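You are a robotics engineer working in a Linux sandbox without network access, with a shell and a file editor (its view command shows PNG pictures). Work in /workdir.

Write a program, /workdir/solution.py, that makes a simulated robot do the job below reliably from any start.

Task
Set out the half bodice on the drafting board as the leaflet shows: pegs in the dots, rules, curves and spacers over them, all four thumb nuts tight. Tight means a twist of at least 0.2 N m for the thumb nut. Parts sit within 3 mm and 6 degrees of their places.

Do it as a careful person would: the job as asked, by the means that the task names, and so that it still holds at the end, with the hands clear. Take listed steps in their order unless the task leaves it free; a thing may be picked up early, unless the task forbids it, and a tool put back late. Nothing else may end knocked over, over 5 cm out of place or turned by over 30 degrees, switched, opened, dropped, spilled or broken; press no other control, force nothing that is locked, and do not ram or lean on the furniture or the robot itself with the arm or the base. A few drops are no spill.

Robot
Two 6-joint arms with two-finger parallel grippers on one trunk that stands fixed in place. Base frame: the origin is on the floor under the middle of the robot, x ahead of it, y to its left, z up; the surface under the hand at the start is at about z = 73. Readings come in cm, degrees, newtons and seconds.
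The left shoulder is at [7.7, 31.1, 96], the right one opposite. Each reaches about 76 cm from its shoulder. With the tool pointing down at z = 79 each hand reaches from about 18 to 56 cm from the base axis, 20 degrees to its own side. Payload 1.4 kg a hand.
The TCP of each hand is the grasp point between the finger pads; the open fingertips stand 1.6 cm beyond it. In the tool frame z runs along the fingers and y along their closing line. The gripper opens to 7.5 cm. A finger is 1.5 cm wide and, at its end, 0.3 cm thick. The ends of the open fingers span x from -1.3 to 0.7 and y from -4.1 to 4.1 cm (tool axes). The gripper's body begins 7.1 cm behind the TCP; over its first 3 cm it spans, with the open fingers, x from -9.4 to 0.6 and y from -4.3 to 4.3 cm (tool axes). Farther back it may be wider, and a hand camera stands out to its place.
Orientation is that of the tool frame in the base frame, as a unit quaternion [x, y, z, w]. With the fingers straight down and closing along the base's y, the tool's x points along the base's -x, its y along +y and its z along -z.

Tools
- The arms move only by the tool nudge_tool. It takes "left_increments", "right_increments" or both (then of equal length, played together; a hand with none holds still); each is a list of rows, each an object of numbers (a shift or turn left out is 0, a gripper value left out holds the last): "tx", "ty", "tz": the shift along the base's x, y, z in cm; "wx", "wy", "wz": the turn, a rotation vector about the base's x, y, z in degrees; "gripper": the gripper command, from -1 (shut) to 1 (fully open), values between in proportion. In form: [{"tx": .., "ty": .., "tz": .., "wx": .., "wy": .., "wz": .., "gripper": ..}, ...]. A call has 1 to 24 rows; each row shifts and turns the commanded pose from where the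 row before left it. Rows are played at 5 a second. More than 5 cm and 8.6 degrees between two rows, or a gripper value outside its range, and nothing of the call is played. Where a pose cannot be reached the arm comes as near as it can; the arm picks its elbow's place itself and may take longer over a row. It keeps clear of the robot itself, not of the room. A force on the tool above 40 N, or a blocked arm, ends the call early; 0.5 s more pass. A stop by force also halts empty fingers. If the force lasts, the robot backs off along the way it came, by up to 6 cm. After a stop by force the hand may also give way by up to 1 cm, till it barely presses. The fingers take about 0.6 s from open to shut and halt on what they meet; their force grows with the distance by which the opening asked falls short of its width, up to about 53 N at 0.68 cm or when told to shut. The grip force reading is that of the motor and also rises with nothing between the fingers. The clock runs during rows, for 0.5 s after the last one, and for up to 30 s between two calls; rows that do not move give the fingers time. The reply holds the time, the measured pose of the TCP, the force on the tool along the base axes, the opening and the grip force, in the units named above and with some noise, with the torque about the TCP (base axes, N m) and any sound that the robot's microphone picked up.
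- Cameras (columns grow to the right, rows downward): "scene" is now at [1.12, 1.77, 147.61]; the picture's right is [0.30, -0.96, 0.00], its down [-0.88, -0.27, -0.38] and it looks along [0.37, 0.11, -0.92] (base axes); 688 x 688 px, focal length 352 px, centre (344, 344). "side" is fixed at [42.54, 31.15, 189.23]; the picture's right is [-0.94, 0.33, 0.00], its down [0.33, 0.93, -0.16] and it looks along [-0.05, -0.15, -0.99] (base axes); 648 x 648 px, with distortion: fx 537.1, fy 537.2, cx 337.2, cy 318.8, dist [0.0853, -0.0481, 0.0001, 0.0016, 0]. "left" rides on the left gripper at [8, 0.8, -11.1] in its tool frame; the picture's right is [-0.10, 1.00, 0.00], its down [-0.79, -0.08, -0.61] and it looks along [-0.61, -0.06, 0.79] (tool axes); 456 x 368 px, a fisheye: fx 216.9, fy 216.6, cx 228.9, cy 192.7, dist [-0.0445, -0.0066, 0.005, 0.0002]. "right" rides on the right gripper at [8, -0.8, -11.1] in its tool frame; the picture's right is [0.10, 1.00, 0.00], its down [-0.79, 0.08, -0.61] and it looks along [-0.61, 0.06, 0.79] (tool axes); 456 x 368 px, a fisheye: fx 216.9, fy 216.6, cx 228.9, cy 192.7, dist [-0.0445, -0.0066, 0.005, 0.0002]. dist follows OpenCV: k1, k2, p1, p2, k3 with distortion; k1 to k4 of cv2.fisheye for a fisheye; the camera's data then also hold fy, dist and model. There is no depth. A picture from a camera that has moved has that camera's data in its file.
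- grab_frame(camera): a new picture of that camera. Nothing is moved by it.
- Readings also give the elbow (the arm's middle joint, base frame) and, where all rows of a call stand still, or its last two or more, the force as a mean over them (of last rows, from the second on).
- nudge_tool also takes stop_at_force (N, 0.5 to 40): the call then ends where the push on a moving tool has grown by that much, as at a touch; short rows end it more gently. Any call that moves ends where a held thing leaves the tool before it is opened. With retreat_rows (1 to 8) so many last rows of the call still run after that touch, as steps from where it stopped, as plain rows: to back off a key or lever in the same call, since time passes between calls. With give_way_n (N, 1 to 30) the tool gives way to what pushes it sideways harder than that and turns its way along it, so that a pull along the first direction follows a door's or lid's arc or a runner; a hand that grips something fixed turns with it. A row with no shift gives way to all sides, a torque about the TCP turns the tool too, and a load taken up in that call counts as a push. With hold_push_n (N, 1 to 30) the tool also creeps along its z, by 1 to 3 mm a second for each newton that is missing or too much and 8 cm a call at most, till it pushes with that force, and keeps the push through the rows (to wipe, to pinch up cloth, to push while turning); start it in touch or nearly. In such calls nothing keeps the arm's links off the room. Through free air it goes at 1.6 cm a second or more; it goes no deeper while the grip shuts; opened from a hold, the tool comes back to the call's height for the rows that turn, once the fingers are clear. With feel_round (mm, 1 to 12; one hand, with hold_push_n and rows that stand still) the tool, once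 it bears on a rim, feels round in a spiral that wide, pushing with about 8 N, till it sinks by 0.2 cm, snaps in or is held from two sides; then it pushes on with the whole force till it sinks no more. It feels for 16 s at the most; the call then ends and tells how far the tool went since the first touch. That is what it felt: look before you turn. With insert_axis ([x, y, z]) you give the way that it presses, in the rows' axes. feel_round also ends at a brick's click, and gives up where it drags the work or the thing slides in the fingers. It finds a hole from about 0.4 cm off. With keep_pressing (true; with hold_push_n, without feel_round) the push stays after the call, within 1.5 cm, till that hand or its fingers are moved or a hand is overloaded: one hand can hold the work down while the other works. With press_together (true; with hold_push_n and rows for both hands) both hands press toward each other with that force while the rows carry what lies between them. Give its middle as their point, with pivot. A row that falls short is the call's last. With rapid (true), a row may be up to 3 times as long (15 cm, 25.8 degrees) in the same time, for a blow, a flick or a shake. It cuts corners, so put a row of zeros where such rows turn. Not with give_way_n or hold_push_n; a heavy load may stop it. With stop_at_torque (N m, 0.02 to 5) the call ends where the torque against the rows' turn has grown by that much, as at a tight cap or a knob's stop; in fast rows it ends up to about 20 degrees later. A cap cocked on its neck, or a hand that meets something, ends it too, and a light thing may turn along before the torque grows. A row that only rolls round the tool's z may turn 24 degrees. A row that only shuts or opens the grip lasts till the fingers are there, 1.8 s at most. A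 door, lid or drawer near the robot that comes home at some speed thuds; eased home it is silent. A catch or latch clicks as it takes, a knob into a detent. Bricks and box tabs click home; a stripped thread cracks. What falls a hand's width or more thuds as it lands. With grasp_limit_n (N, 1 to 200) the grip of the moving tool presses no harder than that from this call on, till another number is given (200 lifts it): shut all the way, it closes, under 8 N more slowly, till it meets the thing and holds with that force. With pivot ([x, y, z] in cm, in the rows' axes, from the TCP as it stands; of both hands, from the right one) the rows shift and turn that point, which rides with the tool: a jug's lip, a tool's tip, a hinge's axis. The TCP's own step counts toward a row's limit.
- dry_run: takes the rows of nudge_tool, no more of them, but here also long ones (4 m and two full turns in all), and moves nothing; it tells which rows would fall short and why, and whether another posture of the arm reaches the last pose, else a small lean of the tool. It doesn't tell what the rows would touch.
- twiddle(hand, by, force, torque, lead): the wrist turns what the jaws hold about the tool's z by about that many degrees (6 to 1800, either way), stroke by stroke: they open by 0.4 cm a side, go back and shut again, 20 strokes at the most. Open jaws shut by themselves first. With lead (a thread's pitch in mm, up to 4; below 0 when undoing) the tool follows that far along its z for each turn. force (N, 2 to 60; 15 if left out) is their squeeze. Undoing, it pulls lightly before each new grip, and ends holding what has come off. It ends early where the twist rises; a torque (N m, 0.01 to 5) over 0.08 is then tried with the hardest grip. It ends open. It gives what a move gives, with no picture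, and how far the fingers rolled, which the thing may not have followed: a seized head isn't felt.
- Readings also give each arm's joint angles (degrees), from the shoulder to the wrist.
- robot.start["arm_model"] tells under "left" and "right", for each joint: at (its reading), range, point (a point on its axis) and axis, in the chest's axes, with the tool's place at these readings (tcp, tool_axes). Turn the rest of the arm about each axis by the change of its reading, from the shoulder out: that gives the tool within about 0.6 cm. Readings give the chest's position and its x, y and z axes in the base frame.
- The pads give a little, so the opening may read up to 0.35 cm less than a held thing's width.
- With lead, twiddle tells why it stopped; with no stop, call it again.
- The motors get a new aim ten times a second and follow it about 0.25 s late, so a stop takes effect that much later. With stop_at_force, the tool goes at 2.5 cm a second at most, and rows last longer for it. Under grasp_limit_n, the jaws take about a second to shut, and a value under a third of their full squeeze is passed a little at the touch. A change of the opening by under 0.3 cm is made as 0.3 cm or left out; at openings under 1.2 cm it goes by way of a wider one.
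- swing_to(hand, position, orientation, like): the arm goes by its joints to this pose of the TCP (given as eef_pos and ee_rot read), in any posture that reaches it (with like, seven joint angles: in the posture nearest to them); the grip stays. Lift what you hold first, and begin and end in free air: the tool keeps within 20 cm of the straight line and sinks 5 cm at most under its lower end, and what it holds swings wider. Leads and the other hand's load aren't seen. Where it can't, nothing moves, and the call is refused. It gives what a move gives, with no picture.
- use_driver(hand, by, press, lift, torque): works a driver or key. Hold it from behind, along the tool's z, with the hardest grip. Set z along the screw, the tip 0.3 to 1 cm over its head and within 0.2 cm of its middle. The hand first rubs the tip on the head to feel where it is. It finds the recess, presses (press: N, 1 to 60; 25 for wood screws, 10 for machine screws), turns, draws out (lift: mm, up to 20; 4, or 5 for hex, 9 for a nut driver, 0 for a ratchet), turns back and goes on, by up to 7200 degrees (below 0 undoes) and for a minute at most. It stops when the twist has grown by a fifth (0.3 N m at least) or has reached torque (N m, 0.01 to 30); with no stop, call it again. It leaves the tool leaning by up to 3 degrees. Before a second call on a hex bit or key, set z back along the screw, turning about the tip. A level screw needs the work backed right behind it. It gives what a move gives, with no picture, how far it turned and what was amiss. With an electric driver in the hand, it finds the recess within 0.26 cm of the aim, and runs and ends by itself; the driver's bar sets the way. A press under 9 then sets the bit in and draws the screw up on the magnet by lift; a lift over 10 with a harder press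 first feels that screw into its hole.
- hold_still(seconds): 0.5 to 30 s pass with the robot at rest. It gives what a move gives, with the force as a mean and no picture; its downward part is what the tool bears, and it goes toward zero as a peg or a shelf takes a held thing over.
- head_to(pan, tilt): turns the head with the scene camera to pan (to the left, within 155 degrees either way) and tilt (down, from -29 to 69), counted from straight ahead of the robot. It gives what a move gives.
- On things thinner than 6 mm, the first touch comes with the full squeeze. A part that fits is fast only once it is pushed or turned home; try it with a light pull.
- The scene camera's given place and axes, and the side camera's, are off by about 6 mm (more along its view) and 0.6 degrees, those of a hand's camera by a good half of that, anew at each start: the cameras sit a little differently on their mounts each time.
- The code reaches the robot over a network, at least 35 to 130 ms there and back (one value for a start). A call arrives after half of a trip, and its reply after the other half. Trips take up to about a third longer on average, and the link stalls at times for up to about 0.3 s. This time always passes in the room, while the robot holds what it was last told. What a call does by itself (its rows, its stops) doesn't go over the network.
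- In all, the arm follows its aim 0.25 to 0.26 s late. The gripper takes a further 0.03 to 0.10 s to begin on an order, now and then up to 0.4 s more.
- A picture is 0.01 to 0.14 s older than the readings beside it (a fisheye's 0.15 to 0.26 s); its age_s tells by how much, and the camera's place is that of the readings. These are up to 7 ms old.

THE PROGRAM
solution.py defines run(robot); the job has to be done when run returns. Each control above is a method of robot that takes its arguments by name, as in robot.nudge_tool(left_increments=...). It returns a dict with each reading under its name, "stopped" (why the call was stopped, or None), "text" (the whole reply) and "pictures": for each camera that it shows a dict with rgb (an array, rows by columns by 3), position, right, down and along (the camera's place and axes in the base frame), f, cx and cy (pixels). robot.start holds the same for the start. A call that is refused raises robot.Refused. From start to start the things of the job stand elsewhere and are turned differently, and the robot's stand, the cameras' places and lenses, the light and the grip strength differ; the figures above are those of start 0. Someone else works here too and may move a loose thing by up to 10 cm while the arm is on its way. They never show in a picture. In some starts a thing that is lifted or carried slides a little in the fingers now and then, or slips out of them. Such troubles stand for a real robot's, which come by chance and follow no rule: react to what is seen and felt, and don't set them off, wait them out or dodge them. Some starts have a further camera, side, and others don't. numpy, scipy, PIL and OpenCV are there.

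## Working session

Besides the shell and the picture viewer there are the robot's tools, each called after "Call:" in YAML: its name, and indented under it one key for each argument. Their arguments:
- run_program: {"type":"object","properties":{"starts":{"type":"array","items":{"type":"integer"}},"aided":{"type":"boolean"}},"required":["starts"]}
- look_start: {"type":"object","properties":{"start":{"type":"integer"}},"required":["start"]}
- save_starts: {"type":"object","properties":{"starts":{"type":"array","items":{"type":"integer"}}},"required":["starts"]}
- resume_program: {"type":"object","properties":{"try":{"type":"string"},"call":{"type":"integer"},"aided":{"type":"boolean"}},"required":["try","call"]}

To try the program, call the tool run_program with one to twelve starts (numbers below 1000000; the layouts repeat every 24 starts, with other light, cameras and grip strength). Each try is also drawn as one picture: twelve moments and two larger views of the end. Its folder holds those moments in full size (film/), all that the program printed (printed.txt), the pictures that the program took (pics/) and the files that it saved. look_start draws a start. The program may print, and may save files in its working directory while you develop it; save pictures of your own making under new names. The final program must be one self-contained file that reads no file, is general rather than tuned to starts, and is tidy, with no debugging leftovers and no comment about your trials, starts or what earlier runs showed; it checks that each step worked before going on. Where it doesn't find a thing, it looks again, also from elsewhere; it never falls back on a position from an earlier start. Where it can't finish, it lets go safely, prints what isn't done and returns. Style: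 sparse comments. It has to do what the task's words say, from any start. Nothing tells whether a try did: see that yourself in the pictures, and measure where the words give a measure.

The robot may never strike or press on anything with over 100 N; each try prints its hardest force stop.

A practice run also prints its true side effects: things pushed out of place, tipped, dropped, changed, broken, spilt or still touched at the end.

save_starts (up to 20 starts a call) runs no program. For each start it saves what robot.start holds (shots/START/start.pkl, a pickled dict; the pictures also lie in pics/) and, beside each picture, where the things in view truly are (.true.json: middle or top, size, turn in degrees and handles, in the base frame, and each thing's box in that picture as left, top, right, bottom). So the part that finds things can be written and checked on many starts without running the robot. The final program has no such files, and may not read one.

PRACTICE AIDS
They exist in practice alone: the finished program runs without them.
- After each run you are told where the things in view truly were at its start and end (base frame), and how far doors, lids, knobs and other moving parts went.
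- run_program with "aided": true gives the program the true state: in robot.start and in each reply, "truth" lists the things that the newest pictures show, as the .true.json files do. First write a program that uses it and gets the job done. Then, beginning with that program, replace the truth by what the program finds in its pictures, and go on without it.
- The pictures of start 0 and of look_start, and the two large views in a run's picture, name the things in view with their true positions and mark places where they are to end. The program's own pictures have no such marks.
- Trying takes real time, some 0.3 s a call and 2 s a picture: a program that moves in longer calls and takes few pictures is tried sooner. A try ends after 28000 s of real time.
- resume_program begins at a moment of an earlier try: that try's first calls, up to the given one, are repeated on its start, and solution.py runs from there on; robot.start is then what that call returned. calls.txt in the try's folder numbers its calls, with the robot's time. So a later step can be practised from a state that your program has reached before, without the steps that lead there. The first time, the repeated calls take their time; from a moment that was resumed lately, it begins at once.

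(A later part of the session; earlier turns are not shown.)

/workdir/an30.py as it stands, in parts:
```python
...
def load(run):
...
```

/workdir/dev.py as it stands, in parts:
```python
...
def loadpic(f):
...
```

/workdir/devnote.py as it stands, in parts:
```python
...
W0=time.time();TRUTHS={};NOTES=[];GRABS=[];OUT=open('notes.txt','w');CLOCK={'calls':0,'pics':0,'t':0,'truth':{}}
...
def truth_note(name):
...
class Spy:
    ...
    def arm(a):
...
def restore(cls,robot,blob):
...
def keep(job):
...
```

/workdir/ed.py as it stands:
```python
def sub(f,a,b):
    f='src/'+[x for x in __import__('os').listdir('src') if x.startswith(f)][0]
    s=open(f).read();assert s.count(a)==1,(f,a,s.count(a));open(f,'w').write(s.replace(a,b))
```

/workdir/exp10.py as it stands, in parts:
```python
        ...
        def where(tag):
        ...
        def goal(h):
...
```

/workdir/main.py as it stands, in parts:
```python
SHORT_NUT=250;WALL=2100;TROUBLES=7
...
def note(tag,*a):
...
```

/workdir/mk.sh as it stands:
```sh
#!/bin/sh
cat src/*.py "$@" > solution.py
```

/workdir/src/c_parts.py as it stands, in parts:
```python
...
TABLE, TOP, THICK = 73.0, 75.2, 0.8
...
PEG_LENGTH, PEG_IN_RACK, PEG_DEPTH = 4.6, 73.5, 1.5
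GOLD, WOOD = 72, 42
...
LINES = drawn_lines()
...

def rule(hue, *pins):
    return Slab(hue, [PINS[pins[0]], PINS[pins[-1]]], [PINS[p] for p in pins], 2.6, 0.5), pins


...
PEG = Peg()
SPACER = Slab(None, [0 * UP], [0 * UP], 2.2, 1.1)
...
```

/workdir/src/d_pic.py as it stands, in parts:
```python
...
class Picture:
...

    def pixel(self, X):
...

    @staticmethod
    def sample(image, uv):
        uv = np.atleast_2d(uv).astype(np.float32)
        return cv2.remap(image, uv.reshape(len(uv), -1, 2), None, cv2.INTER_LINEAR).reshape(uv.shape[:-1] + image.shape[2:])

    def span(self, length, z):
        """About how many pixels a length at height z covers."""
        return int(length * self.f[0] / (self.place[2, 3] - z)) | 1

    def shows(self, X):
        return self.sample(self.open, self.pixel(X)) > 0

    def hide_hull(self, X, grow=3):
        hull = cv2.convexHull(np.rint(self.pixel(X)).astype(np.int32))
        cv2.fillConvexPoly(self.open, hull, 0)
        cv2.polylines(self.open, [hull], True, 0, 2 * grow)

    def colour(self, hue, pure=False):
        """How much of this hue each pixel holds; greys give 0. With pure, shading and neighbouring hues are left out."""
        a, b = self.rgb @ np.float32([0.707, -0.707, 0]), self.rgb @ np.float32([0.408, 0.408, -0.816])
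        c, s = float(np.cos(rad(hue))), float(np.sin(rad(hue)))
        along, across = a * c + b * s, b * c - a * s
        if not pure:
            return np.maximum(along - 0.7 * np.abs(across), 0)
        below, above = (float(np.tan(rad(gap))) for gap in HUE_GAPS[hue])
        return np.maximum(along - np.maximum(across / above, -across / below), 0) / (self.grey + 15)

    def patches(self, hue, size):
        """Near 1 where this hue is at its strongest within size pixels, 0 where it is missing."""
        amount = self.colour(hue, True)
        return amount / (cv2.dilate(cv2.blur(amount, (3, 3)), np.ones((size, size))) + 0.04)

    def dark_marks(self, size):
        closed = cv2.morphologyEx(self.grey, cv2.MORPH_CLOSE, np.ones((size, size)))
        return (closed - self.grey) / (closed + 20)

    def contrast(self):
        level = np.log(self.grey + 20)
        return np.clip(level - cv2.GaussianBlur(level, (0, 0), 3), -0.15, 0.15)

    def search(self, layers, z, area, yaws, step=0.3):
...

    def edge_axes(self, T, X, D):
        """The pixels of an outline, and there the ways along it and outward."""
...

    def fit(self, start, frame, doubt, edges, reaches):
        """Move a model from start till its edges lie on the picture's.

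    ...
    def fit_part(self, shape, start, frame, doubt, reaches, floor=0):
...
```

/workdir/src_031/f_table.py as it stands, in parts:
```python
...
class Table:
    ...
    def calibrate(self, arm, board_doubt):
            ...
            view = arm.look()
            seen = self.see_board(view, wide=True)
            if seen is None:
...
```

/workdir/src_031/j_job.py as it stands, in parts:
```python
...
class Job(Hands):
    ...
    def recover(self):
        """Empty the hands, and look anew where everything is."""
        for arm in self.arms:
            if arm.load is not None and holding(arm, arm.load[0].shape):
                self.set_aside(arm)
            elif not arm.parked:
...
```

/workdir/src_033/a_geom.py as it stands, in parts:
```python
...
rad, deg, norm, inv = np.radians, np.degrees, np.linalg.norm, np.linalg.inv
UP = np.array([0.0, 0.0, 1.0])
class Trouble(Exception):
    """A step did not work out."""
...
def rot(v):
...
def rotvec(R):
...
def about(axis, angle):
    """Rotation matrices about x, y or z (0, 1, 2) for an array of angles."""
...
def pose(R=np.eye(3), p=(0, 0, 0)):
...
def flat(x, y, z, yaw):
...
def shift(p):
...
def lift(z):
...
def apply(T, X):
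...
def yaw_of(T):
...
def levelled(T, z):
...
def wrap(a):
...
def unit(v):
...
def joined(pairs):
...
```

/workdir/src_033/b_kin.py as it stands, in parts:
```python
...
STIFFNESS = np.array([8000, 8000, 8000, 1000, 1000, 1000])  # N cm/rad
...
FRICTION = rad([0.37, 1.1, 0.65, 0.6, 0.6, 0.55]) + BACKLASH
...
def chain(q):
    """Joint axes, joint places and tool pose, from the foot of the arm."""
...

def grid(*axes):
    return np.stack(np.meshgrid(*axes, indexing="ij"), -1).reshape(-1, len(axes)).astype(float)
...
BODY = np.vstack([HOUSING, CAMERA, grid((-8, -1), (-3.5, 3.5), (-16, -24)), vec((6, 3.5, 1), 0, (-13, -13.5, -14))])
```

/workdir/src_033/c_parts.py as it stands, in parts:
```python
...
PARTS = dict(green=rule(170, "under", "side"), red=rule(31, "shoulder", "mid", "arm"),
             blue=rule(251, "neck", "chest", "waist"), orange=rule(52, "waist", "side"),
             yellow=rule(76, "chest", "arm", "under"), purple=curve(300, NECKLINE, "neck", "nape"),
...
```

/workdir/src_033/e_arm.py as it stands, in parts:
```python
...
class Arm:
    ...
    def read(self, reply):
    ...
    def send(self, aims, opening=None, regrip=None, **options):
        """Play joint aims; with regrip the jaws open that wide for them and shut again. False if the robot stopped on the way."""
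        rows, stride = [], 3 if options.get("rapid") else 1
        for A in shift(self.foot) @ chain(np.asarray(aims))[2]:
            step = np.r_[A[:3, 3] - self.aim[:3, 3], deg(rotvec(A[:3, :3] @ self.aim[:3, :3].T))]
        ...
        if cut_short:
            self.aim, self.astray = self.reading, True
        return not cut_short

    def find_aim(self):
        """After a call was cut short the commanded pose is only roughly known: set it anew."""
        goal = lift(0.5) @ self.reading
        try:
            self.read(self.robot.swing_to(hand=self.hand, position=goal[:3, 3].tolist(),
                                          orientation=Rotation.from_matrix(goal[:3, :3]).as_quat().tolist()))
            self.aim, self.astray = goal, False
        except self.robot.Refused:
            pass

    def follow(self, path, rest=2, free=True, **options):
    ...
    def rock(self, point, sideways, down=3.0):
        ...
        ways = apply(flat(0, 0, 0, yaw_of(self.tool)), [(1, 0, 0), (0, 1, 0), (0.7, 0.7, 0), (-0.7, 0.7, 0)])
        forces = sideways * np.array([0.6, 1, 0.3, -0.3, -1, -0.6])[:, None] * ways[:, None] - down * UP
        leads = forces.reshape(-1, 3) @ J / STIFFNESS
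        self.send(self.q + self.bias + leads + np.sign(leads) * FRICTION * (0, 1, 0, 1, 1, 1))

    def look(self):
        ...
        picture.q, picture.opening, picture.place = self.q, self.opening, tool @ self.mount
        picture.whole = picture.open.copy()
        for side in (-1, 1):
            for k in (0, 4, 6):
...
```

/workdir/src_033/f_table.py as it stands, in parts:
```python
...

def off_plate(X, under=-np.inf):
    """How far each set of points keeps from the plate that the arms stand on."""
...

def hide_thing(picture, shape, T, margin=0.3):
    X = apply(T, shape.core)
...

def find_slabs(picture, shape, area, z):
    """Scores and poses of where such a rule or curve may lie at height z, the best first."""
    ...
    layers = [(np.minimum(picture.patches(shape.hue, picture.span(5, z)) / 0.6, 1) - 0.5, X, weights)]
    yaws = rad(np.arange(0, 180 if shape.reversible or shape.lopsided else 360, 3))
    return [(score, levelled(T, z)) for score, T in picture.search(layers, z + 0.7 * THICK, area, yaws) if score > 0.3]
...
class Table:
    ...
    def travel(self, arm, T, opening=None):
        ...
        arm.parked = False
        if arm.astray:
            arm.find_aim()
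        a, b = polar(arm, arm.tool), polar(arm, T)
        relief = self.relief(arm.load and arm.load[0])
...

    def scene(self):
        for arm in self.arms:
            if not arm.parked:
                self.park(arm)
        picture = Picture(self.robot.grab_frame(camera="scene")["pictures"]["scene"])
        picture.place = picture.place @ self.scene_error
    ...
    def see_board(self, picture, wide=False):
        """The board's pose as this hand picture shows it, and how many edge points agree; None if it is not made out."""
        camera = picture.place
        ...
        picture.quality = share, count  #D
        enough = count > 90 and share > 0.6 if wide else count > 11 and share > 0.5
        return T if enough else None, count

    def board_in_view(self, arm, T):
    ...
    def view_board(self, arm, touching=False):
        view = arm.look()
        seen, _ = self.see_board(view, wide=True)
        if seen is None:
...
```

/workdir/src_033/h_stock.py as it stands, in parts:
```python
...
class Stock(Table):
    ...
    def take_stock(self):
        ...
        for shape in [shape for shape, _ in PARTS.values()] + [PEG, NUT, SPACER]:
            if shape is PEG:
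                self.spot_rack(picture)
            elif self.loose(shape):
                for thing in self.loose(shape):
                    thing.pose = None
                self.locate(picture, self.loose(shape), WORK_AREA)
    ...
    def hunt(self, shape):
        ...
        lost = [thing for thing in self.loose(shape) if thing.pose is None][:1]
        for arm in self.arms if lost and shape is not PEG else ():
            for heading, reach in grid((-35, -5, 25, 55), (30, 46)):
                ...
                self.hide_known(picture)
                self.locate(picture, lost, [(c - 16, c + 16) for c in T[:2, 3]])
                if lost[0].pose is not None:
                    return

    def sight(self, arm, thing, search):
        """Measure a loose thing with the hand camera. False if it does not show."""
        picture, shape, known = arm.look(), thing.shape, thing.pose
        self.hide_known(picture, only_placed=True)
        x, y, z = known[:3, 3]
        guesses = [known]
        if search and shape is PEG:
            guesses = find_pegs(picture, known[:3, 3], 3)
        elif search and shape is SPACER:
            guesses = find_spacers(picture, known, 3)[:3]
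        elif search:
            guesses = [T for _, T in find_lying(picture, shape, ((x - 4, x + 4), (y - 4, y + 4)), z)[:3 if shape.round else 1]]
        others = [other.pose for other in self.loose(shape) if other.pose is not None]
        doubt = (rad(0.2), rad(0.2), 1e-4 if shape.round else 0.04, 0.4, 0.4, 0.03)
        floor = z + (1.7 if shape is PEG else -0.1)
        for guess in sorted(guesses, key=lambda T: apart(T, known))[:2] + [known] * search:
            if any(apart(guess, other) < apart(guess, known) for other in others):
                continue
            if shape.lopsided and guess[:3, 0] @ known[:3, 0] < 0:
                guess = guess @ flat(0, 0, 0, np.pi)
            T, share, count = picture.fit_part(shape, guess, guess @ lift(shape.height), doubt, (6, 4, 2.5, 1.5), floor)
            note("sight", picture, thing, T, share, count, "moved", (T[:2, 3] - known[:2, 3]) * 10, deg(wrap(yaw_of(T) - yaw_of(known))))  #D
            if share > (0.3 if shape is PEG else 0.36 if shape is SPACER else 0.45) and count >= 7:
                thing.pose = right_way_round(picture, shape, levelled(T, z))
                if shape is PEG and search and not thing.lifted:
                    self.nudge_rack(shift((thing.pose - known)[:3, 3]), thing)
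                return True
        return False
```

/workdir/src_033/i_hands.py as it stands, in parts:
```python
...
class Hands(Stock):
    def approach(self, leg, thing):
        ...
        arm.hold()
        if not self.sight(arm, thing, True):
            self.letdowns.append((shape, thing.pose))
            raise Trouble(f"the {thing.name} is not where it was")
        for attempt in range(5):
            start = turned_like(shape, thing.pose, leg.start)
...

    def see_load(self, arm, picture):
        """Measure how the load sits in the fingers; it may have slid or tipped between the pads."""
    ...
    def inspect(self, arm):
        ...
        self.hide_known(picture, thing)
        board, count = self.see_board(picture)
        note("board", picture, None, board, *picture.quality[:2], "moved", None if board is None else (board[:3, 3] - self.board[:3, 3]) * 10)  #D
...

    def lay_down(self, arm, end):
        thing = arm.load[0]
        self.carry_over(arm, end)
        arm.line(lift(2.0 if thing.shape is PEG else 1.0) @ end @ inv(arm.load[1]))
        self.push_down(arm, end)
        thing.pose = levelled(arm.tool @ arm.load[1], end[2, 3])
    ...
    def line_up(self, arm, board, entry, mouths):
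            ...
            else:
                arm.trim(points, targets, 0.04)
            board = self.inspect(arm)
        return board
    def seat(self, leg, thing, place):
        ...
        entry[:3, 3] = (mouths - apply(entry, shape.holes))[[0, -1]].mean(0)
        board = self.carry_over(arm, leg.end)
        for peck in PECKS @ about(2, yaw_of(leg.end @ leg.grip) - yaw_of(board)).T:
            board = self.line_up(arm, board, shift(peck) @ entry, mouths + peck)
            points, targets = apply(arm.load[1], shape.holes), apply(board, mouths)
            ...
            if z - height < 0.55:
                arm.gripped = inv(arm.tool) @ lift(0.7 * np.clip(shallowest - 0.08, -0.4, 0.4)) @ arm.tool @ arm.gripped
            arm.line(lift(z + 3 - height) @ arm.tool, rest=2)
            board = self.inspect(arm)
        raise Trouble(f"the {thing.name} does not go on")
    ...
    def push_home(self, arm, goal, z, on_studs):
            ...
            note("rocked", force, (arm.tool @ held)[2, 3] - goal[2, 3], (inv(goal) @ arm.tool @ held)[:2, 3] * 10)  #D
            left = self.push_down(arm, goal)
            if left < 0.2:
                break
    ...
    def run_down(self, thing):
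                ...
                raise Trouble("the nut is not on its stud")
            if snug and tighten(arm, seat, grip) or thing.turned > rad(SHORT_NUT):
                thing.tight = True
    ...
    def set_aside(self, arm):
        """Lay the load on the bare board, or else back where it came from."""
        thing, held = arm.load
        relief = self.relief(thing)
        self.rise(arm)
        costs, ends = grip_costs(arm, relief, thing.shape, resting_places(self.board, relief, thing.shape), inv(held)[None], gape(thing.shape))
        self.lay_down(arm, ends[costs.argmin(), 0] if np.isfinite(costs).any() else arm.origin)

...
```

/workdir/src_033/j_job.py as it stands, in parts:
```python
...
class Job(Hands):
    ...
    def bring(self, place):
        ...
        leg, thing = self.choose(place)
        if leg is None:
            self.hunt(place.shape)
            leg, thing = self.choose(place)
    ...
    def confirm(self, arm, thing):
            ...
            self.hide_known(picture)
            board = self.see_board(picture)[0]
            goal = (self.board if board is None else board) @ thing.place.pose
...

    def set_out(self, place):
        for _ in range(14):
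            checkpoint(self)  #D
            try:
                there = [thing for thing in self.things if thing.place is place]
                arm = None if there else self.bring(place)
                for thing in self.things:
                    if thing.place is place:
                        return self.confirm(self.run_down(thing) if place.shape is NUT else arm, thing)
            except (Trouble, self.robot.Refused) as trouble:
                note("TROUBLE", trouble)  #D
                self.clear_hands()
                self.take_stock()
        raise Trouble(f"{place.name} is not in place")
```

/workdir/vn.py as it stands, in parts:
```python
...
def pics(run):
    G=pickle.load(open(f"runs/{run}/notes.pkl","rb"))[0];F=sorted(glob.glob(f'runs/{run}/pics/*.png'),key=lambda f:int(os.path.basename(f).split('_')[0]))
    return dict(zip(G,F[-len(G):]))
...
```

```bash
cd /workdir && grep -A75 'PLAN the thumb' runs/033_start37/notes.txt | cut -c1-250
```

```text
c782 t1313 w2096 PLAN the thumb nut at the waist point right seat 9.03 tilt 20.00 [33. 55. 78. 22.  1.  2.] [ 40.  58.  61.  38.  -9. -28.]
c787 t1330 w2108 sight #787 nut 0.87 48 moved [ 1.17 -0.7 ] -0.00
c789 t1332 w2111 sight #789 nut 0.95 52 moved [-0.41 -0.73] -0.00
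c792 t1335 w2116 sight #792 nut 0.85 47 moved [0.23 0.13] -0.00
c793 t1337 w2117 land [0.55 0.17 0.28]
c796 t1342 w2122 grip nut over -0.17 off [ 0.36  0.01 -0.41] width 2.68
c800 t1348 w2131 held #800 nut 0.87 33 [0] moved [ 0.76 -0.12 -0.11] [ 0.   -0.39 -0.  ]
c800 t1348 w2131 board #800  0.92 33 moved [ 0.79 -1.23  0.98]
c800 t1348 w2131 aim step [-2.85  0.07 -0.  ] miss 12.54 over 2.93
c802 t1350 w2134 held #802 nut 0.92 35 [0] moved [ 0.78 -0.27 -0.18] [ 0.02 -0.62 -0.  ]
c802 t1350 w2134 board #802  1.00 10 moved None
c802 t1350 w2134 aim step [ 0.22 -0.32  0.  ] miss 1.41 over 0.35
c812 t1364 w2211 held #812 nut 0.89 34 [0] moved [ 0.76 -0.05 -0.17] [ 0.03 -0.7   0.  ]
c812 t1364 w2211 board #812  1.00 12 moved [1.53 0.15 0.19]
c812 t1364 w2211 aim step [-0.22  0.25 -0.  ] miss 1.27 over 0.13
c815 t1367 w2219 held #815 nut 0.89 34 [0] moved [ 0.74  0.05 -0.13] [ 0.03 -0.59  0.  ]
c815 t1367 w2219 board #815  1.00 11 moved None
c815 t1367 w2219 aim step [-0.14 -0.33  0.  ] miss 1.21 over 0.16
c818 t1370 w2222 held #818 nut 0.92 35 [0] moved [ 0.77 -0.23 -0.15] [ 0.03 -0.76 -0.  ]
c818 t1370 w2222 board #818  1.00 10 moved None
c818 t1370 w2222 aim step [-0.22  0.06 -0.  ] miss 0.95 over 0.43
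c831 t1389 w2263 held #831 nut 0.92 35 [0] moved [ 0.76  0.06 -0.15] [ 0.   -0.64 -0.  ]
c831 t1389 w2263 board #831  1.00 9 moved None
c831 t1389 w2263 aim step [ 0.69 -0.03  0.  ] miss 2.89 over 0.16
c834 t1392 w2269 held #834 nut 0.92 35 [0] moved [ 0.86  0.09 -0.17] [ 0.01 -0.64  0.  ]
c834 t1392 w2269 board #834  1.00 9 moved None
c834 t1392 w2269 aim step [ 0.1  -0.05  0.  ] miss 0.46 over 0.40
c836 t1395 w2283 dip 0.17 0.17 [0.74 0.38] [-5.7, -4.9, 5.4]
c837 t1399 w2308 thread 0.02 [ 1.67 -6.11] [-9.1, -11.5, 1.1] [0.09, 0.04, 0.08]
c838 t1399 w2309 MISSED nut
c838 t1399 w2309 TRUTH nut []
c840 t1401 w2315 held #840 nut 0.79 30 [0] moved [ 1.23 -0.22 -0.18] [-0.05 -0.73  0.  ]
c840 t1401 w2315 board #840  0.90 26 moved [ 2.09  2.12 -0.32]
c840 t1401 w2315 aim step [-1.81 -1.45  0.  ] miss 9.66 over 3.96
c843 t1409 w2321 held #843 nut 0.87 33 [0] moved [ 1.49 -0.25 -0.28] [ 0.   -1.17 -0.  ]
c843 t1409 w2321 board #843  1.00 9 moved None
c843 t1409 w2321 aim step [ 0.53  0.53 -0.  ] miss 2.78 over 0.43
c856 t1428 w2402 held #856 nut 0.84 32 [0] moved [ 1.41  0.01 -0.27] [-0.   -1.32 -0.  ]
c856 t1428 w2402 board #856  1.00 12 moved [1.18 0.16 0.18]
c856 t1428 w2402 aim step [-0.71 -0.27 -0.  ] miss 3.13 over 0.12
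c859 t1431 w2410 held #859 nut 0.89 34 [0] moved [ 1.46 -0.25 -0.26] [ 0.01 -0.97 -0.  ]
c859 t1431 w2410 board #859  1.00 8 moved None
c859 t1431 w2410 aim step [ 0.21 -0.31  0.  ] miss 1.34 over 0.69
c872 t1450 w2426 held #872 nut 0.89 34 [0] moved [ 1.5  -0.33 -0.29] [ 0.01 -1.21 -0.  ]
c872 t1450 w2426 board #872  1.00 9 moved None
c872 t1450 w2426 aim step [-0.04 -0.   -0.  ] miss 0.17 over 0.55
c874 t1453 w2440 dip 0.56 0.56 [ 0.05 -0.  ] [-6.6, -4.6, 3.9]
c875 t1457 w2468 thread 0.39 [ 2.57 -0.35] [-9.6, -10.2, 2.2] [-0.3, 0.35, 0.1]
c875 t1457 w2468 strokes left 10.00 200.00 [[-31.0, 59.0, 58.0, 63.0, -10.0, -97.0], [-34.0, 59.0, 58.0, 63.0, 10.0, 100.0]]
c883 t1484 w2488 back [0.   0.05 0.45] 2.69
c884 t1487 w2516 cw 197.62 [ 0.04 -0.05  0.5 ] 2.69 [7.5, -3.8, -1.2] [-0.29, -0.2, 0.07]
c885 t1492 w2526 back [-0.05 -0.13  0.37] 2.60
c886 t1497 w2560 cw 396.99 [0.14 0.1  0.32] 2.60 [7.8, -5.5, -0.3] [-0.13, -0.03, 0.09]
c887 t1502 w2569 back [-0.04 -0.09  0.34] 2.69
c891 t1505 w2574 confirm #891 nut 0.80 44 True [-1.9   0.7   2.23] [ 0.13  0.   -0.  ]
c891 t1505 w2574 TRUTH nut []
c891 t1505 w2574 CHECKPOINT
c891 t1505 w2574 EXC Traceback (most recent call last):
  File "solution.py", line 1925, in run
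    for place in STEPS[sum(t.place is not None and (t.shape is not NUT or t.tight) for t in j.things):]: j.set_out(place)
                                                                                                         ~~~~~~~~~^^^^^^^
  File "solution.py", line 1840, in set_out
    checkpoint(self)  #D
    ~~~~~~~~~~^^^^^^
  File "solution.py", line 1910, in checkpoint
    if not NT[1:] and (time.time()-W0>WALL or NT[0]>=TROUBLES): NT.append(1);raise Enough()
                                                                             ^^^^^^^^^^^^^^
<run_path>.Enough

c891 t1505 w2574 cpu 27.13 MB 230.16
c891 t1505 w2574 CHECKPOINT
```

```bash
cd /workdir && cp src_033/d_pic.py src/d_pic.py && cat > e1.py <<'EOF'
from ed import sub
s=open('src/c_parts.py').read()
a=s.index('    @staticmethod\n    def silhouette(eye):');b=s.index('def rule(')
s=s[:a]+'''    @staticmethod
    def silhouette(eye):
        """The sides and the top as seen from eye."""
        near = unit(eye * (1, 1, 0))
        right = np.cross(UP, near)
        z = np.outer(np.linspace(0.7, 3.9, 14), UP)
        a = np.linspace(-0.9, 0.9, 5)[:, None]
        out, way = np.cos(a) * near + np.sin(a) * right, np.cos(a) * right - np.sin(a) * near
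        return joined([(z + 0.4 * right, 0 * z + UP), (z - 0.4 * right, 0 * z - UP), (PEG_LENGTH * UP - 0.24 * out, -way)])

    @staticmethod
    def tip(eye):
        """The outline of the chamfered tip."""
        right, a = unit(np.cross(UP, eye)), np.linspace(-0.6, 0.6, 9)[:, None]
        ways = np.cos(a) * np.cross(right, unit(eye)) + np.sin(a) * right
        end, shoulder = 0.21 * unit(ways * (1, 1, 0)), 0.4 * unit(ways * (1, 1, 0)) + 0.35 * UP
        return np.where(np.sum((end - shoulder) * ways, 1)[:, None] > 0, end, shoulder), np.cross(unit(eye), ways)


'''+s[b:]
open('src/c_parts.py','w').write(s)
sub('d','''    def fit(self, start,''','''    def peg_tip(self, T, ahead):
        """How far along ahead a peg's tip lies from where T has it: the gold is followed to its end."""
        X, D = PEG.tip(apply(inv(T), self.place[:3, 3]))
        uv, _, n = self.edge_axes(T, X, D)
        s = np.arange(-0.6 * norm(uv[4] - self.pixel(apply(T, PEG_LENGTH / 2 * UP))), 14, 0.2)
        at = uv + s[:, None, None] * n[4]
        gold = self.sample(self.colour(GOLD, True), at[:, 2:7]).mean(1)
        last = s[np.cumsum(np.minimum(gold, 0.3) - np.clip(0.25 * gold[:15].mean(), 0.05, 0.14)).argmax()]
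        step = norm(self.sample(self.rgb, at - 0.8 * n) - self.sample(self.rgb, at + 0.8 * n), axis=2)
        score = (step / (step + 40)).mean(1) * np.exp(-((s - last) / 3) ** 2)
        return s[score.argmax()] / ((self.pixel(apply(T, X[4]) + 0.1 * ahead) - uv[4]) @ n[4] * 10)

    def fit(self, start,''')
# arm
sub('e','''        rows, stride = [], 3 if options.get("rapid") else 1
''','''        if self.astray:
            self.find_aim()
        rows, stride = [], 3 if options.get("rapid") else 1
''')
sub('e','''            self.aim, self.astray = self.reading, True
''','''            self.aim, self.astray = self.reading, "torque" not in (reply["stopped"] or "")
''')
sub('e','''        goal = lift(0.5) @ self.reading
        try:
            self.read(self.robot.swing_to(hand=self.hand, position=goal[:3, 3].tolist(),
                                          orientation=Rotation.from_matrix(goal[:3, :3]).as_quat().tolist()))
            self.aim, self.astray = goal, False
        except self.robot.Refused:
            pass
''','''        goal = shift(self.foot) @ chain(self.q + self.bias)[2]
        try:
            self.robot.swing_to(hand=self.hand, position=goal[:3, 3].tolist(),
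                                orientation=Rotation.from_matrix(goal[:3, :3]).as_quat().tolist())
            self.aim, self.astray = goal, False
        except self.robot.Refused:
            note("NO SWING")  #D
            pass
''')
sub('e','''        leads = forces.reshape(-1, 3) @ J / STIFFNESS
        self.send(self.q + self.bias + leads + np.sign(leads) * FRICTION * (0, 1, 0, 1, 1, 1))
''','''        aims = []
        for force in forces.reshape(-1, 3):
            leads = np.outer(np.linspace(1, 0, 9), force * (1, 1, 0)) @ J - down * J[2]
            options = self.q + self.bias + leads / STIFFNESS + np.sign(leads) * FRICTION * (0, 1, 0, 1, 1, 1)
            room = off_plate(apply(shift(self.foot) @ chain(options)[2], BODY))
            aims.append(options[np.argmax(room >= min(0.7, room[-1]))])
        self.send(aims)
''')
sub('e','''[:, None] * ways[:, None] - down * UP''','''[:, None] * ways[:, None]''')
s=open('src/f_table.py').read()
a=s.index('def off_plate');b=s.index('def hide_thing');f=s[a:b]
open('src/f_table.py','w').write(s[:a]+s[b:])
sub('b','def grid(',f+'def grid(')
sub('f','''        if arm.astray:
            arm.find_aim()
''','')
sub('f','count > 11 and share > 0.5','count > 6 and share > 0.5')
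sub('f','''        return T if enough else None, count
''','''        return T if enough else None
''')
sub('f','''as this hand picture shows it, and how many edge points agree; None''','''as this hand picture shows it; None''')
sub('f','seen, _ = self.see_board(view, wide=True)','seen = self.see_board(view, wide=True)')
sub('j','self.see_board(picture)[0]','self.see_board(picture)')
sub('f','''def find_slabs(picture, shape, area, z):''','''def find_slabs(picture, shape, area, z, yaws=None):''')
sub('f','''    yaws = rad(np.arange(0, 180 if''','''    if yaws is None:
        yaws = rad(np.arange(0, 180 if''')
# sight
s=open('src/h_stock.py').read()
a=s.index('    def sight(')
s=s[:a]+'''    def sight(self, arm, thing, search):
        """Measure a loose thing with the hand camera. Someone may have moved it, a rule even along itself."""
        picture, shape, known = arm.look(), thing.shape, thing.pose
        self.hide_known(picture, only_placed=True)
        x, y, z = known[:3, 3]
        guesses = []
        if not shape.round:
            yaws = yaw_of(known) + rad(np.arange(-30, 31, 3))
            guesses = [T for _, T in find_slabs(picture, shape, ((x - 11, x + 11), (y - 11, y + 11)), z, yaws)[:3]]
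        elif search and shape is PEG:
            guesses = find_pegs(picture, known[:3, 3], 3)
        elif search and shape is SPACER:
            guesses = find_spacers(picture, known, 3)[:3]
        elif search:
            guesses = [T for _, T in find_discs(picture, shape, ((x - 4, x + 4), (y - 4, y + 4)), z)[:3]]
        others = [other.pose for other in self.loose(shape) if other.pose is not None]
        doubt = (rad(0.2), rad(0.2), 1e-4 if shape.round else 0.04, 0.4, 0.4, 0.03)
        floor, fits = z + (1.5 if shape is PEG else -0.1), []
        for guess in sorted(guesses, key=lambda T: apart(T, known))[:3] + [known]:
            if all(apart(guess, other) >= apart(guess, known) for other in others):
                T, share, count = picture.fit_part(shape, guess, guess @ lift(shape.height), doubt, (6, 4, 2.5, 1.5), floor)
                note("sight", picture, thing, T, share, count, "moved", (T[:2, 3] - known[:2, 3]) * 10, deg(wrap(yaw_of(T) - yaw_of(known))))  #D
                if share > (0.3 if shape is PEG else 0.36 if shape is SPACER else 0.55) and count >= 7:
                    fits.append((count * (2 - 1 / share) + 4 * (apart(T, known) < 0.7), T))
                    if shape.round:
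                        break
        if not fits:
            self.letdowns.append((shape, known))
            raise Trouble(f"the {thing.name} is not where it was")
        thing.pose = right_way_round(picture, shape, levelled(max(fits, key=lambda fit: fit[0])[1], z))
        if shape is PEG and search and not thing.lifted:
            self.nudge_rack(shift((thing.pose - known)[:3, 3]), thing)
'''
open('src/h_stock.py','w').write(s)
sub('i','''        if not self.sight(arm, thing, True):
            self.letdowns.append((shape, thing.pose))
            raise Trouble(f"the {thing.name} is not where it was")
''','''        self.sight(arm, thing, True)
''')
sub('i','''        if not self.sight(arm, thing, True):
            raise Trouble(f"the {thing.name} did not come along")
''','''        self.sight(arm, thing, True)
''')
s=open('src/i_hands.py').read()
a=s.index('    def see_load(');b=s.index('    def lay_down(')
s=s[:a]+'''    @staticmethod
    def see_peg(arm, picture):
        """A peg is loose in the rack, so its tip may hang to one side. Close over its hole the tip cannot be told from it."""
        T, ahead = arm.tool @ arm.load[1], about(2, yaw_of(arm.tool))[:, 0]
        if T[2, 3] > TOP + 1.8:
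            slide = np.clip(picture.peg_tip(T, ahead), -1, 1)
            T = pose(rot(np.cross(ahead, UP) * slide / PEG_LENGTH) @ T[:3, :3], T[:3, 3] + slide * ahead)
            note("held", picture, arm.load[0], T, 1.0, 0, "slide", slide * 10, "lean", deg(ahead @ T[:3, 2]))  #D
            truth_note("peg")  #D
            arm.load = arm.load[0], inv(arm.tool) @ T

    @staticmethod
    def see_load(arm, picture):
        """Measure how the load sits in the fingers; it may have slid or tipped between the pads."""
        thing, tool = arm.load[0], arm.tool
        shape = thing.shape
        frame = pose(about(2, yaw_of(tool)), apply(tool, PAD)[0])
        doubt = (rad(0.4), rad(1.2), 1e-4 if shape.round else rad(0.7), 0.2, 0.1, 0.04)
        fits = []
        for slide, tip in SLIDES:
            start = frame @ pose(about(1, rad(tip)), (slide, 0, 0)) @ inv(frame) @ tool @ arm.gripped
            T, share, count = picture.fit_part(shape, start, frame, doubt, (3, 2, 1.5))
            fits.append(((0.75 if shape.round else 0.9) * count - 3 if fits else count, share, T))
            if fits[0][1] > 0.92:
                break
        best = max(fits, key=lambda fit: fit[0])
        _, share, T = best
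        note("held", picture, thing, T, share, best[0], [k for k, f in enumerate(fits) if f is best], "moved", (inv(frame) @ T @ inv(tool @ arm.gripped) @ frame)[:3, 3] * 10, deg(rotvec((inv(frame) @ T @ inv(tool @ arm.gripped) @ frame)[:3, :3])))  #D
        if share > (0.36 if shape is SPACER else 0.45):
            arm.load = thing, inv(tool) @ T
            if best is not fits[0]:
                arm.gripped = arm.load[1]

    def inspect(self, arm, board):
        """From one picture: how the load sits in the fingers, and where the board is. board is where it was last seen."""
        thing = arm.load[0]
        if not holding(arm, thing.shape):
            raise Trouble(f"the {thing.name} slipped out of the fingers")
        picture = arm.look()
        (self.see_peg if thing.shape is PEG else self.see_load)(arm, picture)
        hide_thing(picture, thing.shape, arm.tool @ arm.load[1])
        self.hide_known(picture, thing)
        seen = self.see_board(picture)
        note("board", picture, None, seen, *picture.quality[:2], "moved", None if seen is None else apply(seen @ inv(self.board), arm.tool[:3, 3]) * 10 - arm.tool[:3, 3] * 10)  #D
        if seen is None and picture.shows(apply(self.board, LINES[0])).sum() > 80:
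            self.doubted += 1
            if self.follow_board(self.scene(arm)):
                raise Trouble("the board has been moved")
        return board if seen is None else seen

    def carry_over(self, arm, T):
        self.travel(arm, lift(max(CARRY - T[2, 3], 3)) @ T @ inv(arm.load[1]))
        arm.hold()

'''.replace('''            self.doubted += 1
            if self.follow_board(self.scene(arm)):
                raise Trouble("the board has been moved")
''','''            raise Trouble("the board is not where it was")
''')+s[b:]
open('src/i_hands.py','w').write(s)
sub('i','''        self.carry_over(arm, end)
''','''        self.carry_over(arm, end)
        self.inspect(arm, self.board)
''')
sub('i','''                arm.trim(points, targets, 0.04)
            board = self.inspect(arm)''','''                arm.trim(points, targets, 0.04)
            board = self.inspect(arm, board)''')
sub('i','''        board = self.carry_over(arm, leg.end)
''','''        self.carry_over(arm, leg.end)
        board = self.inspect(arm, self.board)
''')
sub('i','''                arm.gripped = inv(arm.tool) @ lift(0.7 * np.clip(shallowest - 0.08, -0.4, 0.4)) @ arm.tool @ arm.gripped
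            arm.line(lift(z + 3 - height) @ arm.tool, rest=2)
            board = self.inspect(arm)''','''                higher = inv(arm.tool) @ lift(0.7 * np.clip(shallowest - 0.08, -0.4, 0.4)) @ arm.tool
                arm.gripped, arm.load = higher @ arm.gripped, (thing, higher @ arm.load[1])
            arm.line(lift(z + 3 - height) @ arm.tool, rest=2)
            board = self.inspect(arm, board)''')
sub('i','''            left = self.push_down(arm, goal)
            if left < 0.2:''','''            if apart(arm.tool @ held, goal) > 0.9:
                return False
            left = self.push_down(arm, goal)
            if left < 0.2:''')
sub('i','''            if snug and tighten(arm, seat, grip) or thing.turned > rad(SHORT_NUT):''','''            if snug and tighten(arm, seat, grip):''')
sub('i','''        thing, held = arm.load
        relief = self.relief(thing)
        self.rise(arm)
''','''        thing, held = arm.load
        self.rise(arm)
        self.follow_board(self.scene())
        relief = self.relief(thing)
''')
EOF
python3 e1.py && sed -n '/def lay_down/,/def line_up/p' src/i_hands.py
```

```text
    def lay_down(self, arm, end):
        thing = arm.load[0]
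        self.carry_over(arm, end)
        self.inspect(arm, self.board)
        arm.line(lift(2.0 if thing.shape is PEG else 1.0) @ end @ inv(arm.load[1]))
        self.push_down(arm, end)
        thing.pose = levelled(arm.tool @ arm.load[1], end[2, 3])
        self.let_go(arm, gape(thing.shape))

    def line_up(self, arm, board, entry, mouths):
```

```bash
cd /workdir && grep -A32 'TROUBLE the peg' runs/033_start46/notes.txt | cut -c1-330; python3 - <<'EOF'
import pickle
G,N,TR=pickle.load(open('/workdir/runs/033_start46/notes.pkl','rb'))
for m in sorted(TR):
    if 300<m<345: print(m,[(t['centre'],t['tilt']) for t in TR[m] if 'peg' in t['name']])
EOF
```

```text
c316 t549 w663 TROUBLE the peg does not go on
c320 t555 w672 held #320 peg 0.53 20 [0] moved [-0.66  0.02 -0.  ] [0.06 0.13 0.  ]
c320 t555 w672 board #320  1.00 161 moved [-0.61 -0.67  0.27]
c322 t559 w677 down 1.43 [ 0.09 -0.11] [-0.   -0.12 -0.05] [0.4, 0.5, 2.4]
c323 t560 w680 down 0.56 [1.07 0.06] [ 0.02 -0.35 -0.05] [1.2, -1.3, 2.7]
c324 t562 w682 down -0.04 [0.7  0.08] [ 0.02 -0.4  -0.05] [-2.1, 1.7, 4.5]
c329 t575 w695 follow [(np.float64(0.9567198177676538), 420)] [np.float64(0.005109026182431546)]
c329 t575 w699 stock [('green', array([ 35.83, -15.26,  73.  ])), ('red', array([37.88, 52.02, 73.  ])), ('blue', array([41.15, 40.98, 73.  ])), ('orange', array([45.54, 59.1 , 73.  ])), ('yellow', array([40.08, 45.76, 73.  ])), ('purple', array([ 33.96, -26.84,  73.  ])), ('pink', array([ 70.58, -29.61,  73.  ])), ('teal', arra
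c329 t575 w699 CHECKPOINT
c329 t575 w699 PLAN the peg at the chest point left seat 0.96 tilt 10.00 [-39.  55.  67.  46.   0.   2.] [-25.  57.  67.  44.  -1.  -4.]
c333 t590 w710 sight #333 peg 1.00 23 moved [ 0.53 -0.5 ] 44.06
c335 t592 w713 sight #335 peg 1.00 23 moved [-0.57  0.5 ] 0.00
c336 t595 w715 land [ 0.79 -2.39  2.6 ]
c338 t598 w718 land [ 0.11 -0.42  1.64]
c339 t600 w720 grip peg over 0 off [ 0.21 -0.5   1.63] width 0.66
c344 t607 w731 held #344 peg 0.74 28 [0] moved [-1.19  0.53 -0.05] [ 0.07  0.97 -0.  ]
c344 t607 w731 board #344  1.00 205 moved [-0.17  0.2   0.3 ]
c344 t607 w731 aim step [-4.26  0.21 -0.  ] miss 21.39 over 5.59
c346 t609 w736 held #346 peg 0.76 29 [0] moved [-1.02  0.33 -0.04] [-0.03  0.78 -0.  ]
c346 t609 w736 board #346  0.99 174 moved [-0.35 -0.15  0.21]
c346 t609 w736 aim step [-0.02 -0.03  0.  ] miss 0.14 over 0.43
c348 t612 w741 dip 1.33 1.33 [ 5.14 -2.56] [-7.7, 3.2, 1.0]
c349 t614 w743 down -0.18 [ 0.89 -0.03] [-0.01  0.11 -0.07] [8.3, -4.8, 3.9]
c353 t619 w748 confirm #353 peg 0.92 23 True [-0.1   0.23 -0.76] [0.06 0.   0.  ]
c353 t619 w748 TRUTH peg [([49.9, 9.8, 76.0], 79.0, 0), ([50.9, 25.0, 76.0], -174.0, 0), ([58.6, 24.7, 75.8], 93.0, 7), ([58.9, 20.7, 75.8], 93.0, 0), ([59.0, 16.7, 75.8], 92.0, 0)]
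c353 t619 w748 CHECKPOINT
c353 t619 w748 PLAN the peg at the shoulder point left seat 3.74 tilt 0.00 [  -2.   67.   49.   62.   -1. -104.] [  2.  26. 127.  26.  -1.   3.]
c357 t628 w753 sight #357 peg 0.65 15 moved [ 2.09 -0.27] -0.00
c359 t630 w755 sight #359 peg 0.70 16 moved [0.26 1.12] -0.00
c360 t633 w756 land [1.48 0.94 1.79]
c363 t637 w760 grip peg over -0.18 off [ 0.15  0.88 -1.99] width 0.66
c369 t649 w777 held #369 peg 0.71 27 [0] moved [-1.22  0.76  0.08] [ 0.06 -0.89 -0.  ]
c369 t649 w777 board #369  0.85 243 moved [0.44 0.26 0.01]
301 [([49.8, 9.7, 78.0], 1), ([50.9, 25.0, 76.0], 0), ([58.6, 24.7, 75.8], 7), ([58.9, 20.7, 75.8], 0), ([59.0, 16.7, 75.8], 0)]
304 [([49.7, 9.8, 77.5], 0), ([50.9, 25.0, 76.0], 0), ([58.6, 24.7, 75.8], 7), ([58.9, 20.7, 75.8], 0), ([59.0, 16.7, 75.8], 0)]
306 [([49.3, 10.0, 80.0], 0), ([50.9, 25.0, 76.0], 0), ([58.6, 24.7, 75.8], 7), ([58.9, 20.7, 75.8], 0), ([59.0, 16.7, 75.8], 0)]
308 [([50.1, 9.6, 78.1], 1), ([50.9, 25.0, 76.0], 0), ([58.6, 24.7, 75.8], 7), ([58.9, 20.7, 75.8], 0), ([59.0, 16.7, 75.8], 0)]
310 [([50.4, 9.6, 78.2], 1), ([50.9, 25.0, 76.0], 0), ([58.6, 24.7, 75.8], 7), ([58.9, 20.7, 75.8], 0), ([59.0, 16.7, 75.8], 0)]
314 [([50.2, 9.7, 77.5], 0), ([50.9, 25.0, 76.0], 0), ([58.6, 24.7, 75.8], 7), ([58.9, 20.7, 75.8], 0), ([59.0, 16.7, 75.8], 0)]
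316 [([50.2, 9.7, 80.2], 0), ([50.9, 25.0, 76.0], 0), ([58.6, 24.7, 75.8], 7), ([58.9, 20.7, 75.8], 0), ([59.0, 16.7, 75.8], 0)]
320 [([43.8, 0.0, 83.4], 0), ([50.9, 25.0, 76.0], 0), ([58.6, 24.7, 75.8], 7), ([58.9, 20.7, 75.8], 0), ([59.0, 16.7, 75.8], 0)]
329 [([43.8, 0.2, 77.5], 0), ([50.9, 25.0, 76.0], 0), ([58.6, 24.7, 75.8], 7), ([58.9, 20.7, 75.8], 0), ([59.0, 16.7, 75.8], 0)]
333 [([43.8, 0.2, 77.5], 0), ([50.9, 25.0, 76.0], 0), ([58.6, 24.7, 75.8], 7), ([58.9, 20.7, 75.8], 0), ([59.0, 16.7, 75.8], 0)]
335 [([43.8, 0.2, 77.5], 0), ([50.9, 25.0, 76.0], 0), ([58.6, 24.7, 75.8], 7), ([58.9, 20.7, 75.8], 0), ([59.0, 16.7, 75.8], 0)]
344 [([49.9, 9.9, 83.1], 0), ([50.9, 25.0, 76.0], 0), ([58.6, 24.7, 75.8], 7), ([58.9, 20.7, 75.8], 0), ([59.0, 16.7, 75.8], 0)]
```

```bash
cd /workdir && cat > e1.py <<'EOF'
from ed import sub
sub('i','''    def inspect(self, arm, board):
        """From one picture: how the load sits in the fingers, and where the board is. board is where it was last seen."""
        thing = arm.load[0]
        if not holding(arm, thing.shape):
            raise Trouble(f"the {thing.name} slipped out of the fingers")
        picture = arm.look()
        (self.see_peg if thing.shape is PEG else self.see_load)(arm, picture)
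''','''    def check_load(self, arm):
        thing = arm.load[0]
        if not holding(arm, thing.shape):
            raise Trouble(f"the {thing.name} slipped out of the fingers")
        picture = arm.look()
        (self.see_peg if thing.shape is PEG else self.see_load)(arm, picture)
        return picture

    def inspect(self, arm, board):
        """From one picture: how the load sits in the fingers, and where the board is. board is where it was last seen."""
        thing, picture = arm.load[0], self.check_load(arm)
''')
sub('i','''        self.inspect(arm, self.board)
        arm.line(lift(2.0''','''        self.check_load(arm)
        arm.line(lift(2.0''')
sub('h','''        for arm in self.arms if lost and shape is not PEG else ():''','''        for arm in self.arms if lost else ():''')
sub('h','''                self.locate(picture, lost, [(c - 16, c + 16) for c in T[:2, 3]])
''','''                if shape is PEG:
                    self.spot_rack(picture)
                else:
                    self.locate(picture, lost, [(c - 16, c + 16) for c in T[:2, 3]])
''')
s=open('src/j_job.py').read()
a=s.index('    def set_out(')
s=s[:a]+'''    def set_out(self, place):
        """Fill one place. After any trouble the hands are freed and the table is looked over anew."""
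        upset = False
        for _ in range(16):
            checkpoint(self)  #D
            try:
                if upset:
                    self.clear_hands()
                    self.take_stock()
                    upset = False
                arm = None if any(thing.place is place for thing in self.things) else self.bring(place)
                for thing in self.things:
                    if thing.place is place:
                        return self.confirm(self.run_down(thing) if place.shape is NUT else arm, thing)
            except (Trouble, self.robot.Refused) as trouble:
                note("TROUBLE", trouble)  #D
                print(f"Trying again for {place.name}: {trouble}.")
                upset = True
        raise Trouble(f"{place.name} could not be set")

    def withdraw(self):
        for _ in range(3):
            try:
                self.clear_hands()
                for arm in self.arms:
                    self.park(arm)
                return
            except (Trouble, self.robot.Refused) as trouble:
                print(f"Trying again to withdraw: {trouble}.")


def run(robot):
    job, to_do = Job(robot), list(STEPS)
    try:
        job.survey()
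        job.take_stock()
        while to_do:
            job.set_out(to_do[0])
            to_do.pop(0)
        print("The half bodice is set out and its nuts are tight.")
    except Exception as trouble:
        print(f"Gave up: {trouble}. Not done: {', '.join(place.name for place in to_do)}.")
    job.withdraw()


'''
open('src/j_job.py','w').write(s)
sub('j','''                for arm in self.arms:
                    self.park(arm)
                return''','''                return self.park_all()''')
sub('f','''    def scene(self):
        for arm in self.arms:
            if not arm.parked:
                self.park(arm)
''','''    def park_all(self):
        for arm in self.arms:
            if not arm.parked:
                self.park(arm)

    def scene(self):
        self.park_all()
''')
sub('e','''        picture.whole = picture.open.copy()
''','')
sub('j','''        if leg is None:
            self.hunt''','''        if leg is None:
            self.hunt''')
EOF
python3 e1.py && cat > main.py <<'EOF'
WALL=11000;TROUBLES=12
class Enough(Exception): pass
_ck=checkpoint;_note=note;NT=[0]
def note(tag,*a):
    _note(tag,*a);NT[0]+=tag=='TROUBLE'
def checkpoint(job):
    _ck(job)
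    if not NT[1:] and (time.time()-W0>WALL or NT[0]>=TROUBLES): NT.append(1);raise Enough()
def run(robot):
    robot=Spy(robot)
    j=restore(Job,robot,BLOB) if 'BLOB' in globals() else Job(robot)
    try:
        if j.board is None: j.survey();checkpoint(j)
        if not any(t.lifted for t in j.things): j.take_stock()
        for place in STEPS[sum(t.place is not None and (t.shape is not NUT or t.tight) for t in j.things):]: j.set_out(place)
        j.withdraw();j.scene();note('DONE')
    except Exception: note('EXC',traceback.format_exc())
    import resource;note('cpu',time.process_time(),'MB',resource.getrusage(0).ru_maxrss/1024)
    NT.append(1);keep(j)
EOF
cat > an45.py <<'EOF'
# offline sight of slabs, from wrong starts
from vn import *
def note(*a): pass
rng=np.random.default_rng(0)
for st in (30,34,39,46):
    run=f'033_start{st}';G,N,TR=pickle.load(open(f'runs/{run}/notes.pkl','rb'));P=pics(run);done=set()
    for tag,m,place,op,name,T in N:
        if tag!='sight' or name not in PARTS or m in done: continue
        done.add(m);out=[]
        for d in (0,3,-6):
            p=Picture(loadpic(P[m]));p.place=place;p.open=cv2.imdecode(op,0)
            j=Stock.__new__(Stock);j.things=[];j.letdowns=[];sh=SH[name]
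            t=Thing(name,sh,levelled(T,T[2,3])@flat(0,0,0,sh.headings[len(sh.headings)//2])@shift((d,0,0))@flat(0,0,0,-sh.headings[len(sh.headings)//2]));t0=time.time()
            try: j.sight(types.SimpleNamespace(look=lambda:p),t,True);out.append('%s %.0f'%(((t.pose-T)[:2,3]*10).round(0),deg(wrap(yaw_of(t.pose)-yaw_of(T)))))
            except Trouble: out.append('lost')
        if any(o.replace('-','')!='[0. 0.] 0' and o.replace('-',' ').replace(' ','')!='[0.0.]0' for o in out): print(st,m,name,out,'%.1fs'%(time.time()-t0))
    print(st,len(done))
EOF
python3 an45.py
```

```text
Traceback (most recent call last):
  File "/workdir/an45.py", line 14, in <module>
    try: j.sight(types.SimpleNamespace(look=lambda:p),t,True);out.append('%s %.0f'%(((t.pose-T)[:2,3]*10).round(0),deg(wrap(yaw_of(t.pose)-yaw_of(T)))))
         ~~~~~~~^^^^^^^^^^^^^^^^^^^^^^^^^^^^^^^^^^^^^^^^^^^^^
  File "<string>", line 1489, in sight
NameError: name 'note' is not defined. Did you mean: 'None'?
```

```bash
cd /workdir && sed -i 's/^def note(\*a): pass/import dev;dev.note=lambda *a:0/' an45.py && python3 an45.py
```

```text
30 449 red ['[-1.  0.] -0', '[-0.  0.] -0', '[-0.  0.] -0'] 0.0s
30 491 blue ['[-0.  0.] 0', '[4. 0.] -0', '[4. 0.] -0'] 0.1s
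30 494 blue ['[-0.  0.] 0', '[4. 0.] -0', '[4. 0.] -0'] 0.1s
30 794 purple ['[-30. -57.] -0', '[-30. -57.] -0', '[-30. -57.] -0'] 0.0s
30 797 purple ['[-30. -57.] -0', '[-29. -55.] -2', '[-30. -57.] -0'] 0.0s
30 24
34 334 green ['[-53.   8.] 0', '[-53.   8.] 0', '[-53.   8.] 0'] 0.0s
34 426 blue ['[ 0. -0.] 0', '[ 0. -0.] -0', '[45.  1.] -0'] 0.1s
34 583 orange ['[-0.  0.] 0', '[-0.  0.] 0', '[1. 0.] -0'] 0.0s
34 21
39 453 blue ['[-0. -0.] -0', '[-51.   0.] -0', '[-0.  0.] 0'] 0.1s
39 598 orange ['[12. 65.] -0', '[12. 65.] -0', '[12. 65.] -0'] 0.0s
39 601 orange ['[ 7. 66.] -0', '[12. 65.] -0', '[12. 65.] -0'] 0.0s
39 654 yellow ['[0. 0.] 0', '[9. 0.] 0', '[-21.  -0.] 180'] 0.1s
39 25
46 480 green ['[60. -1.] -0', '[60. -1.] -0', '[60. -1.] -0'] 0.0s
46 7
```

```bash
cd /workdir && ./mk.sh devnote.py main.py && python3 -m pyflakes solution.py 2>/dev/null | head; python3 -c "import solution" && rm -f notes.txt
```

```text
(no output)
```

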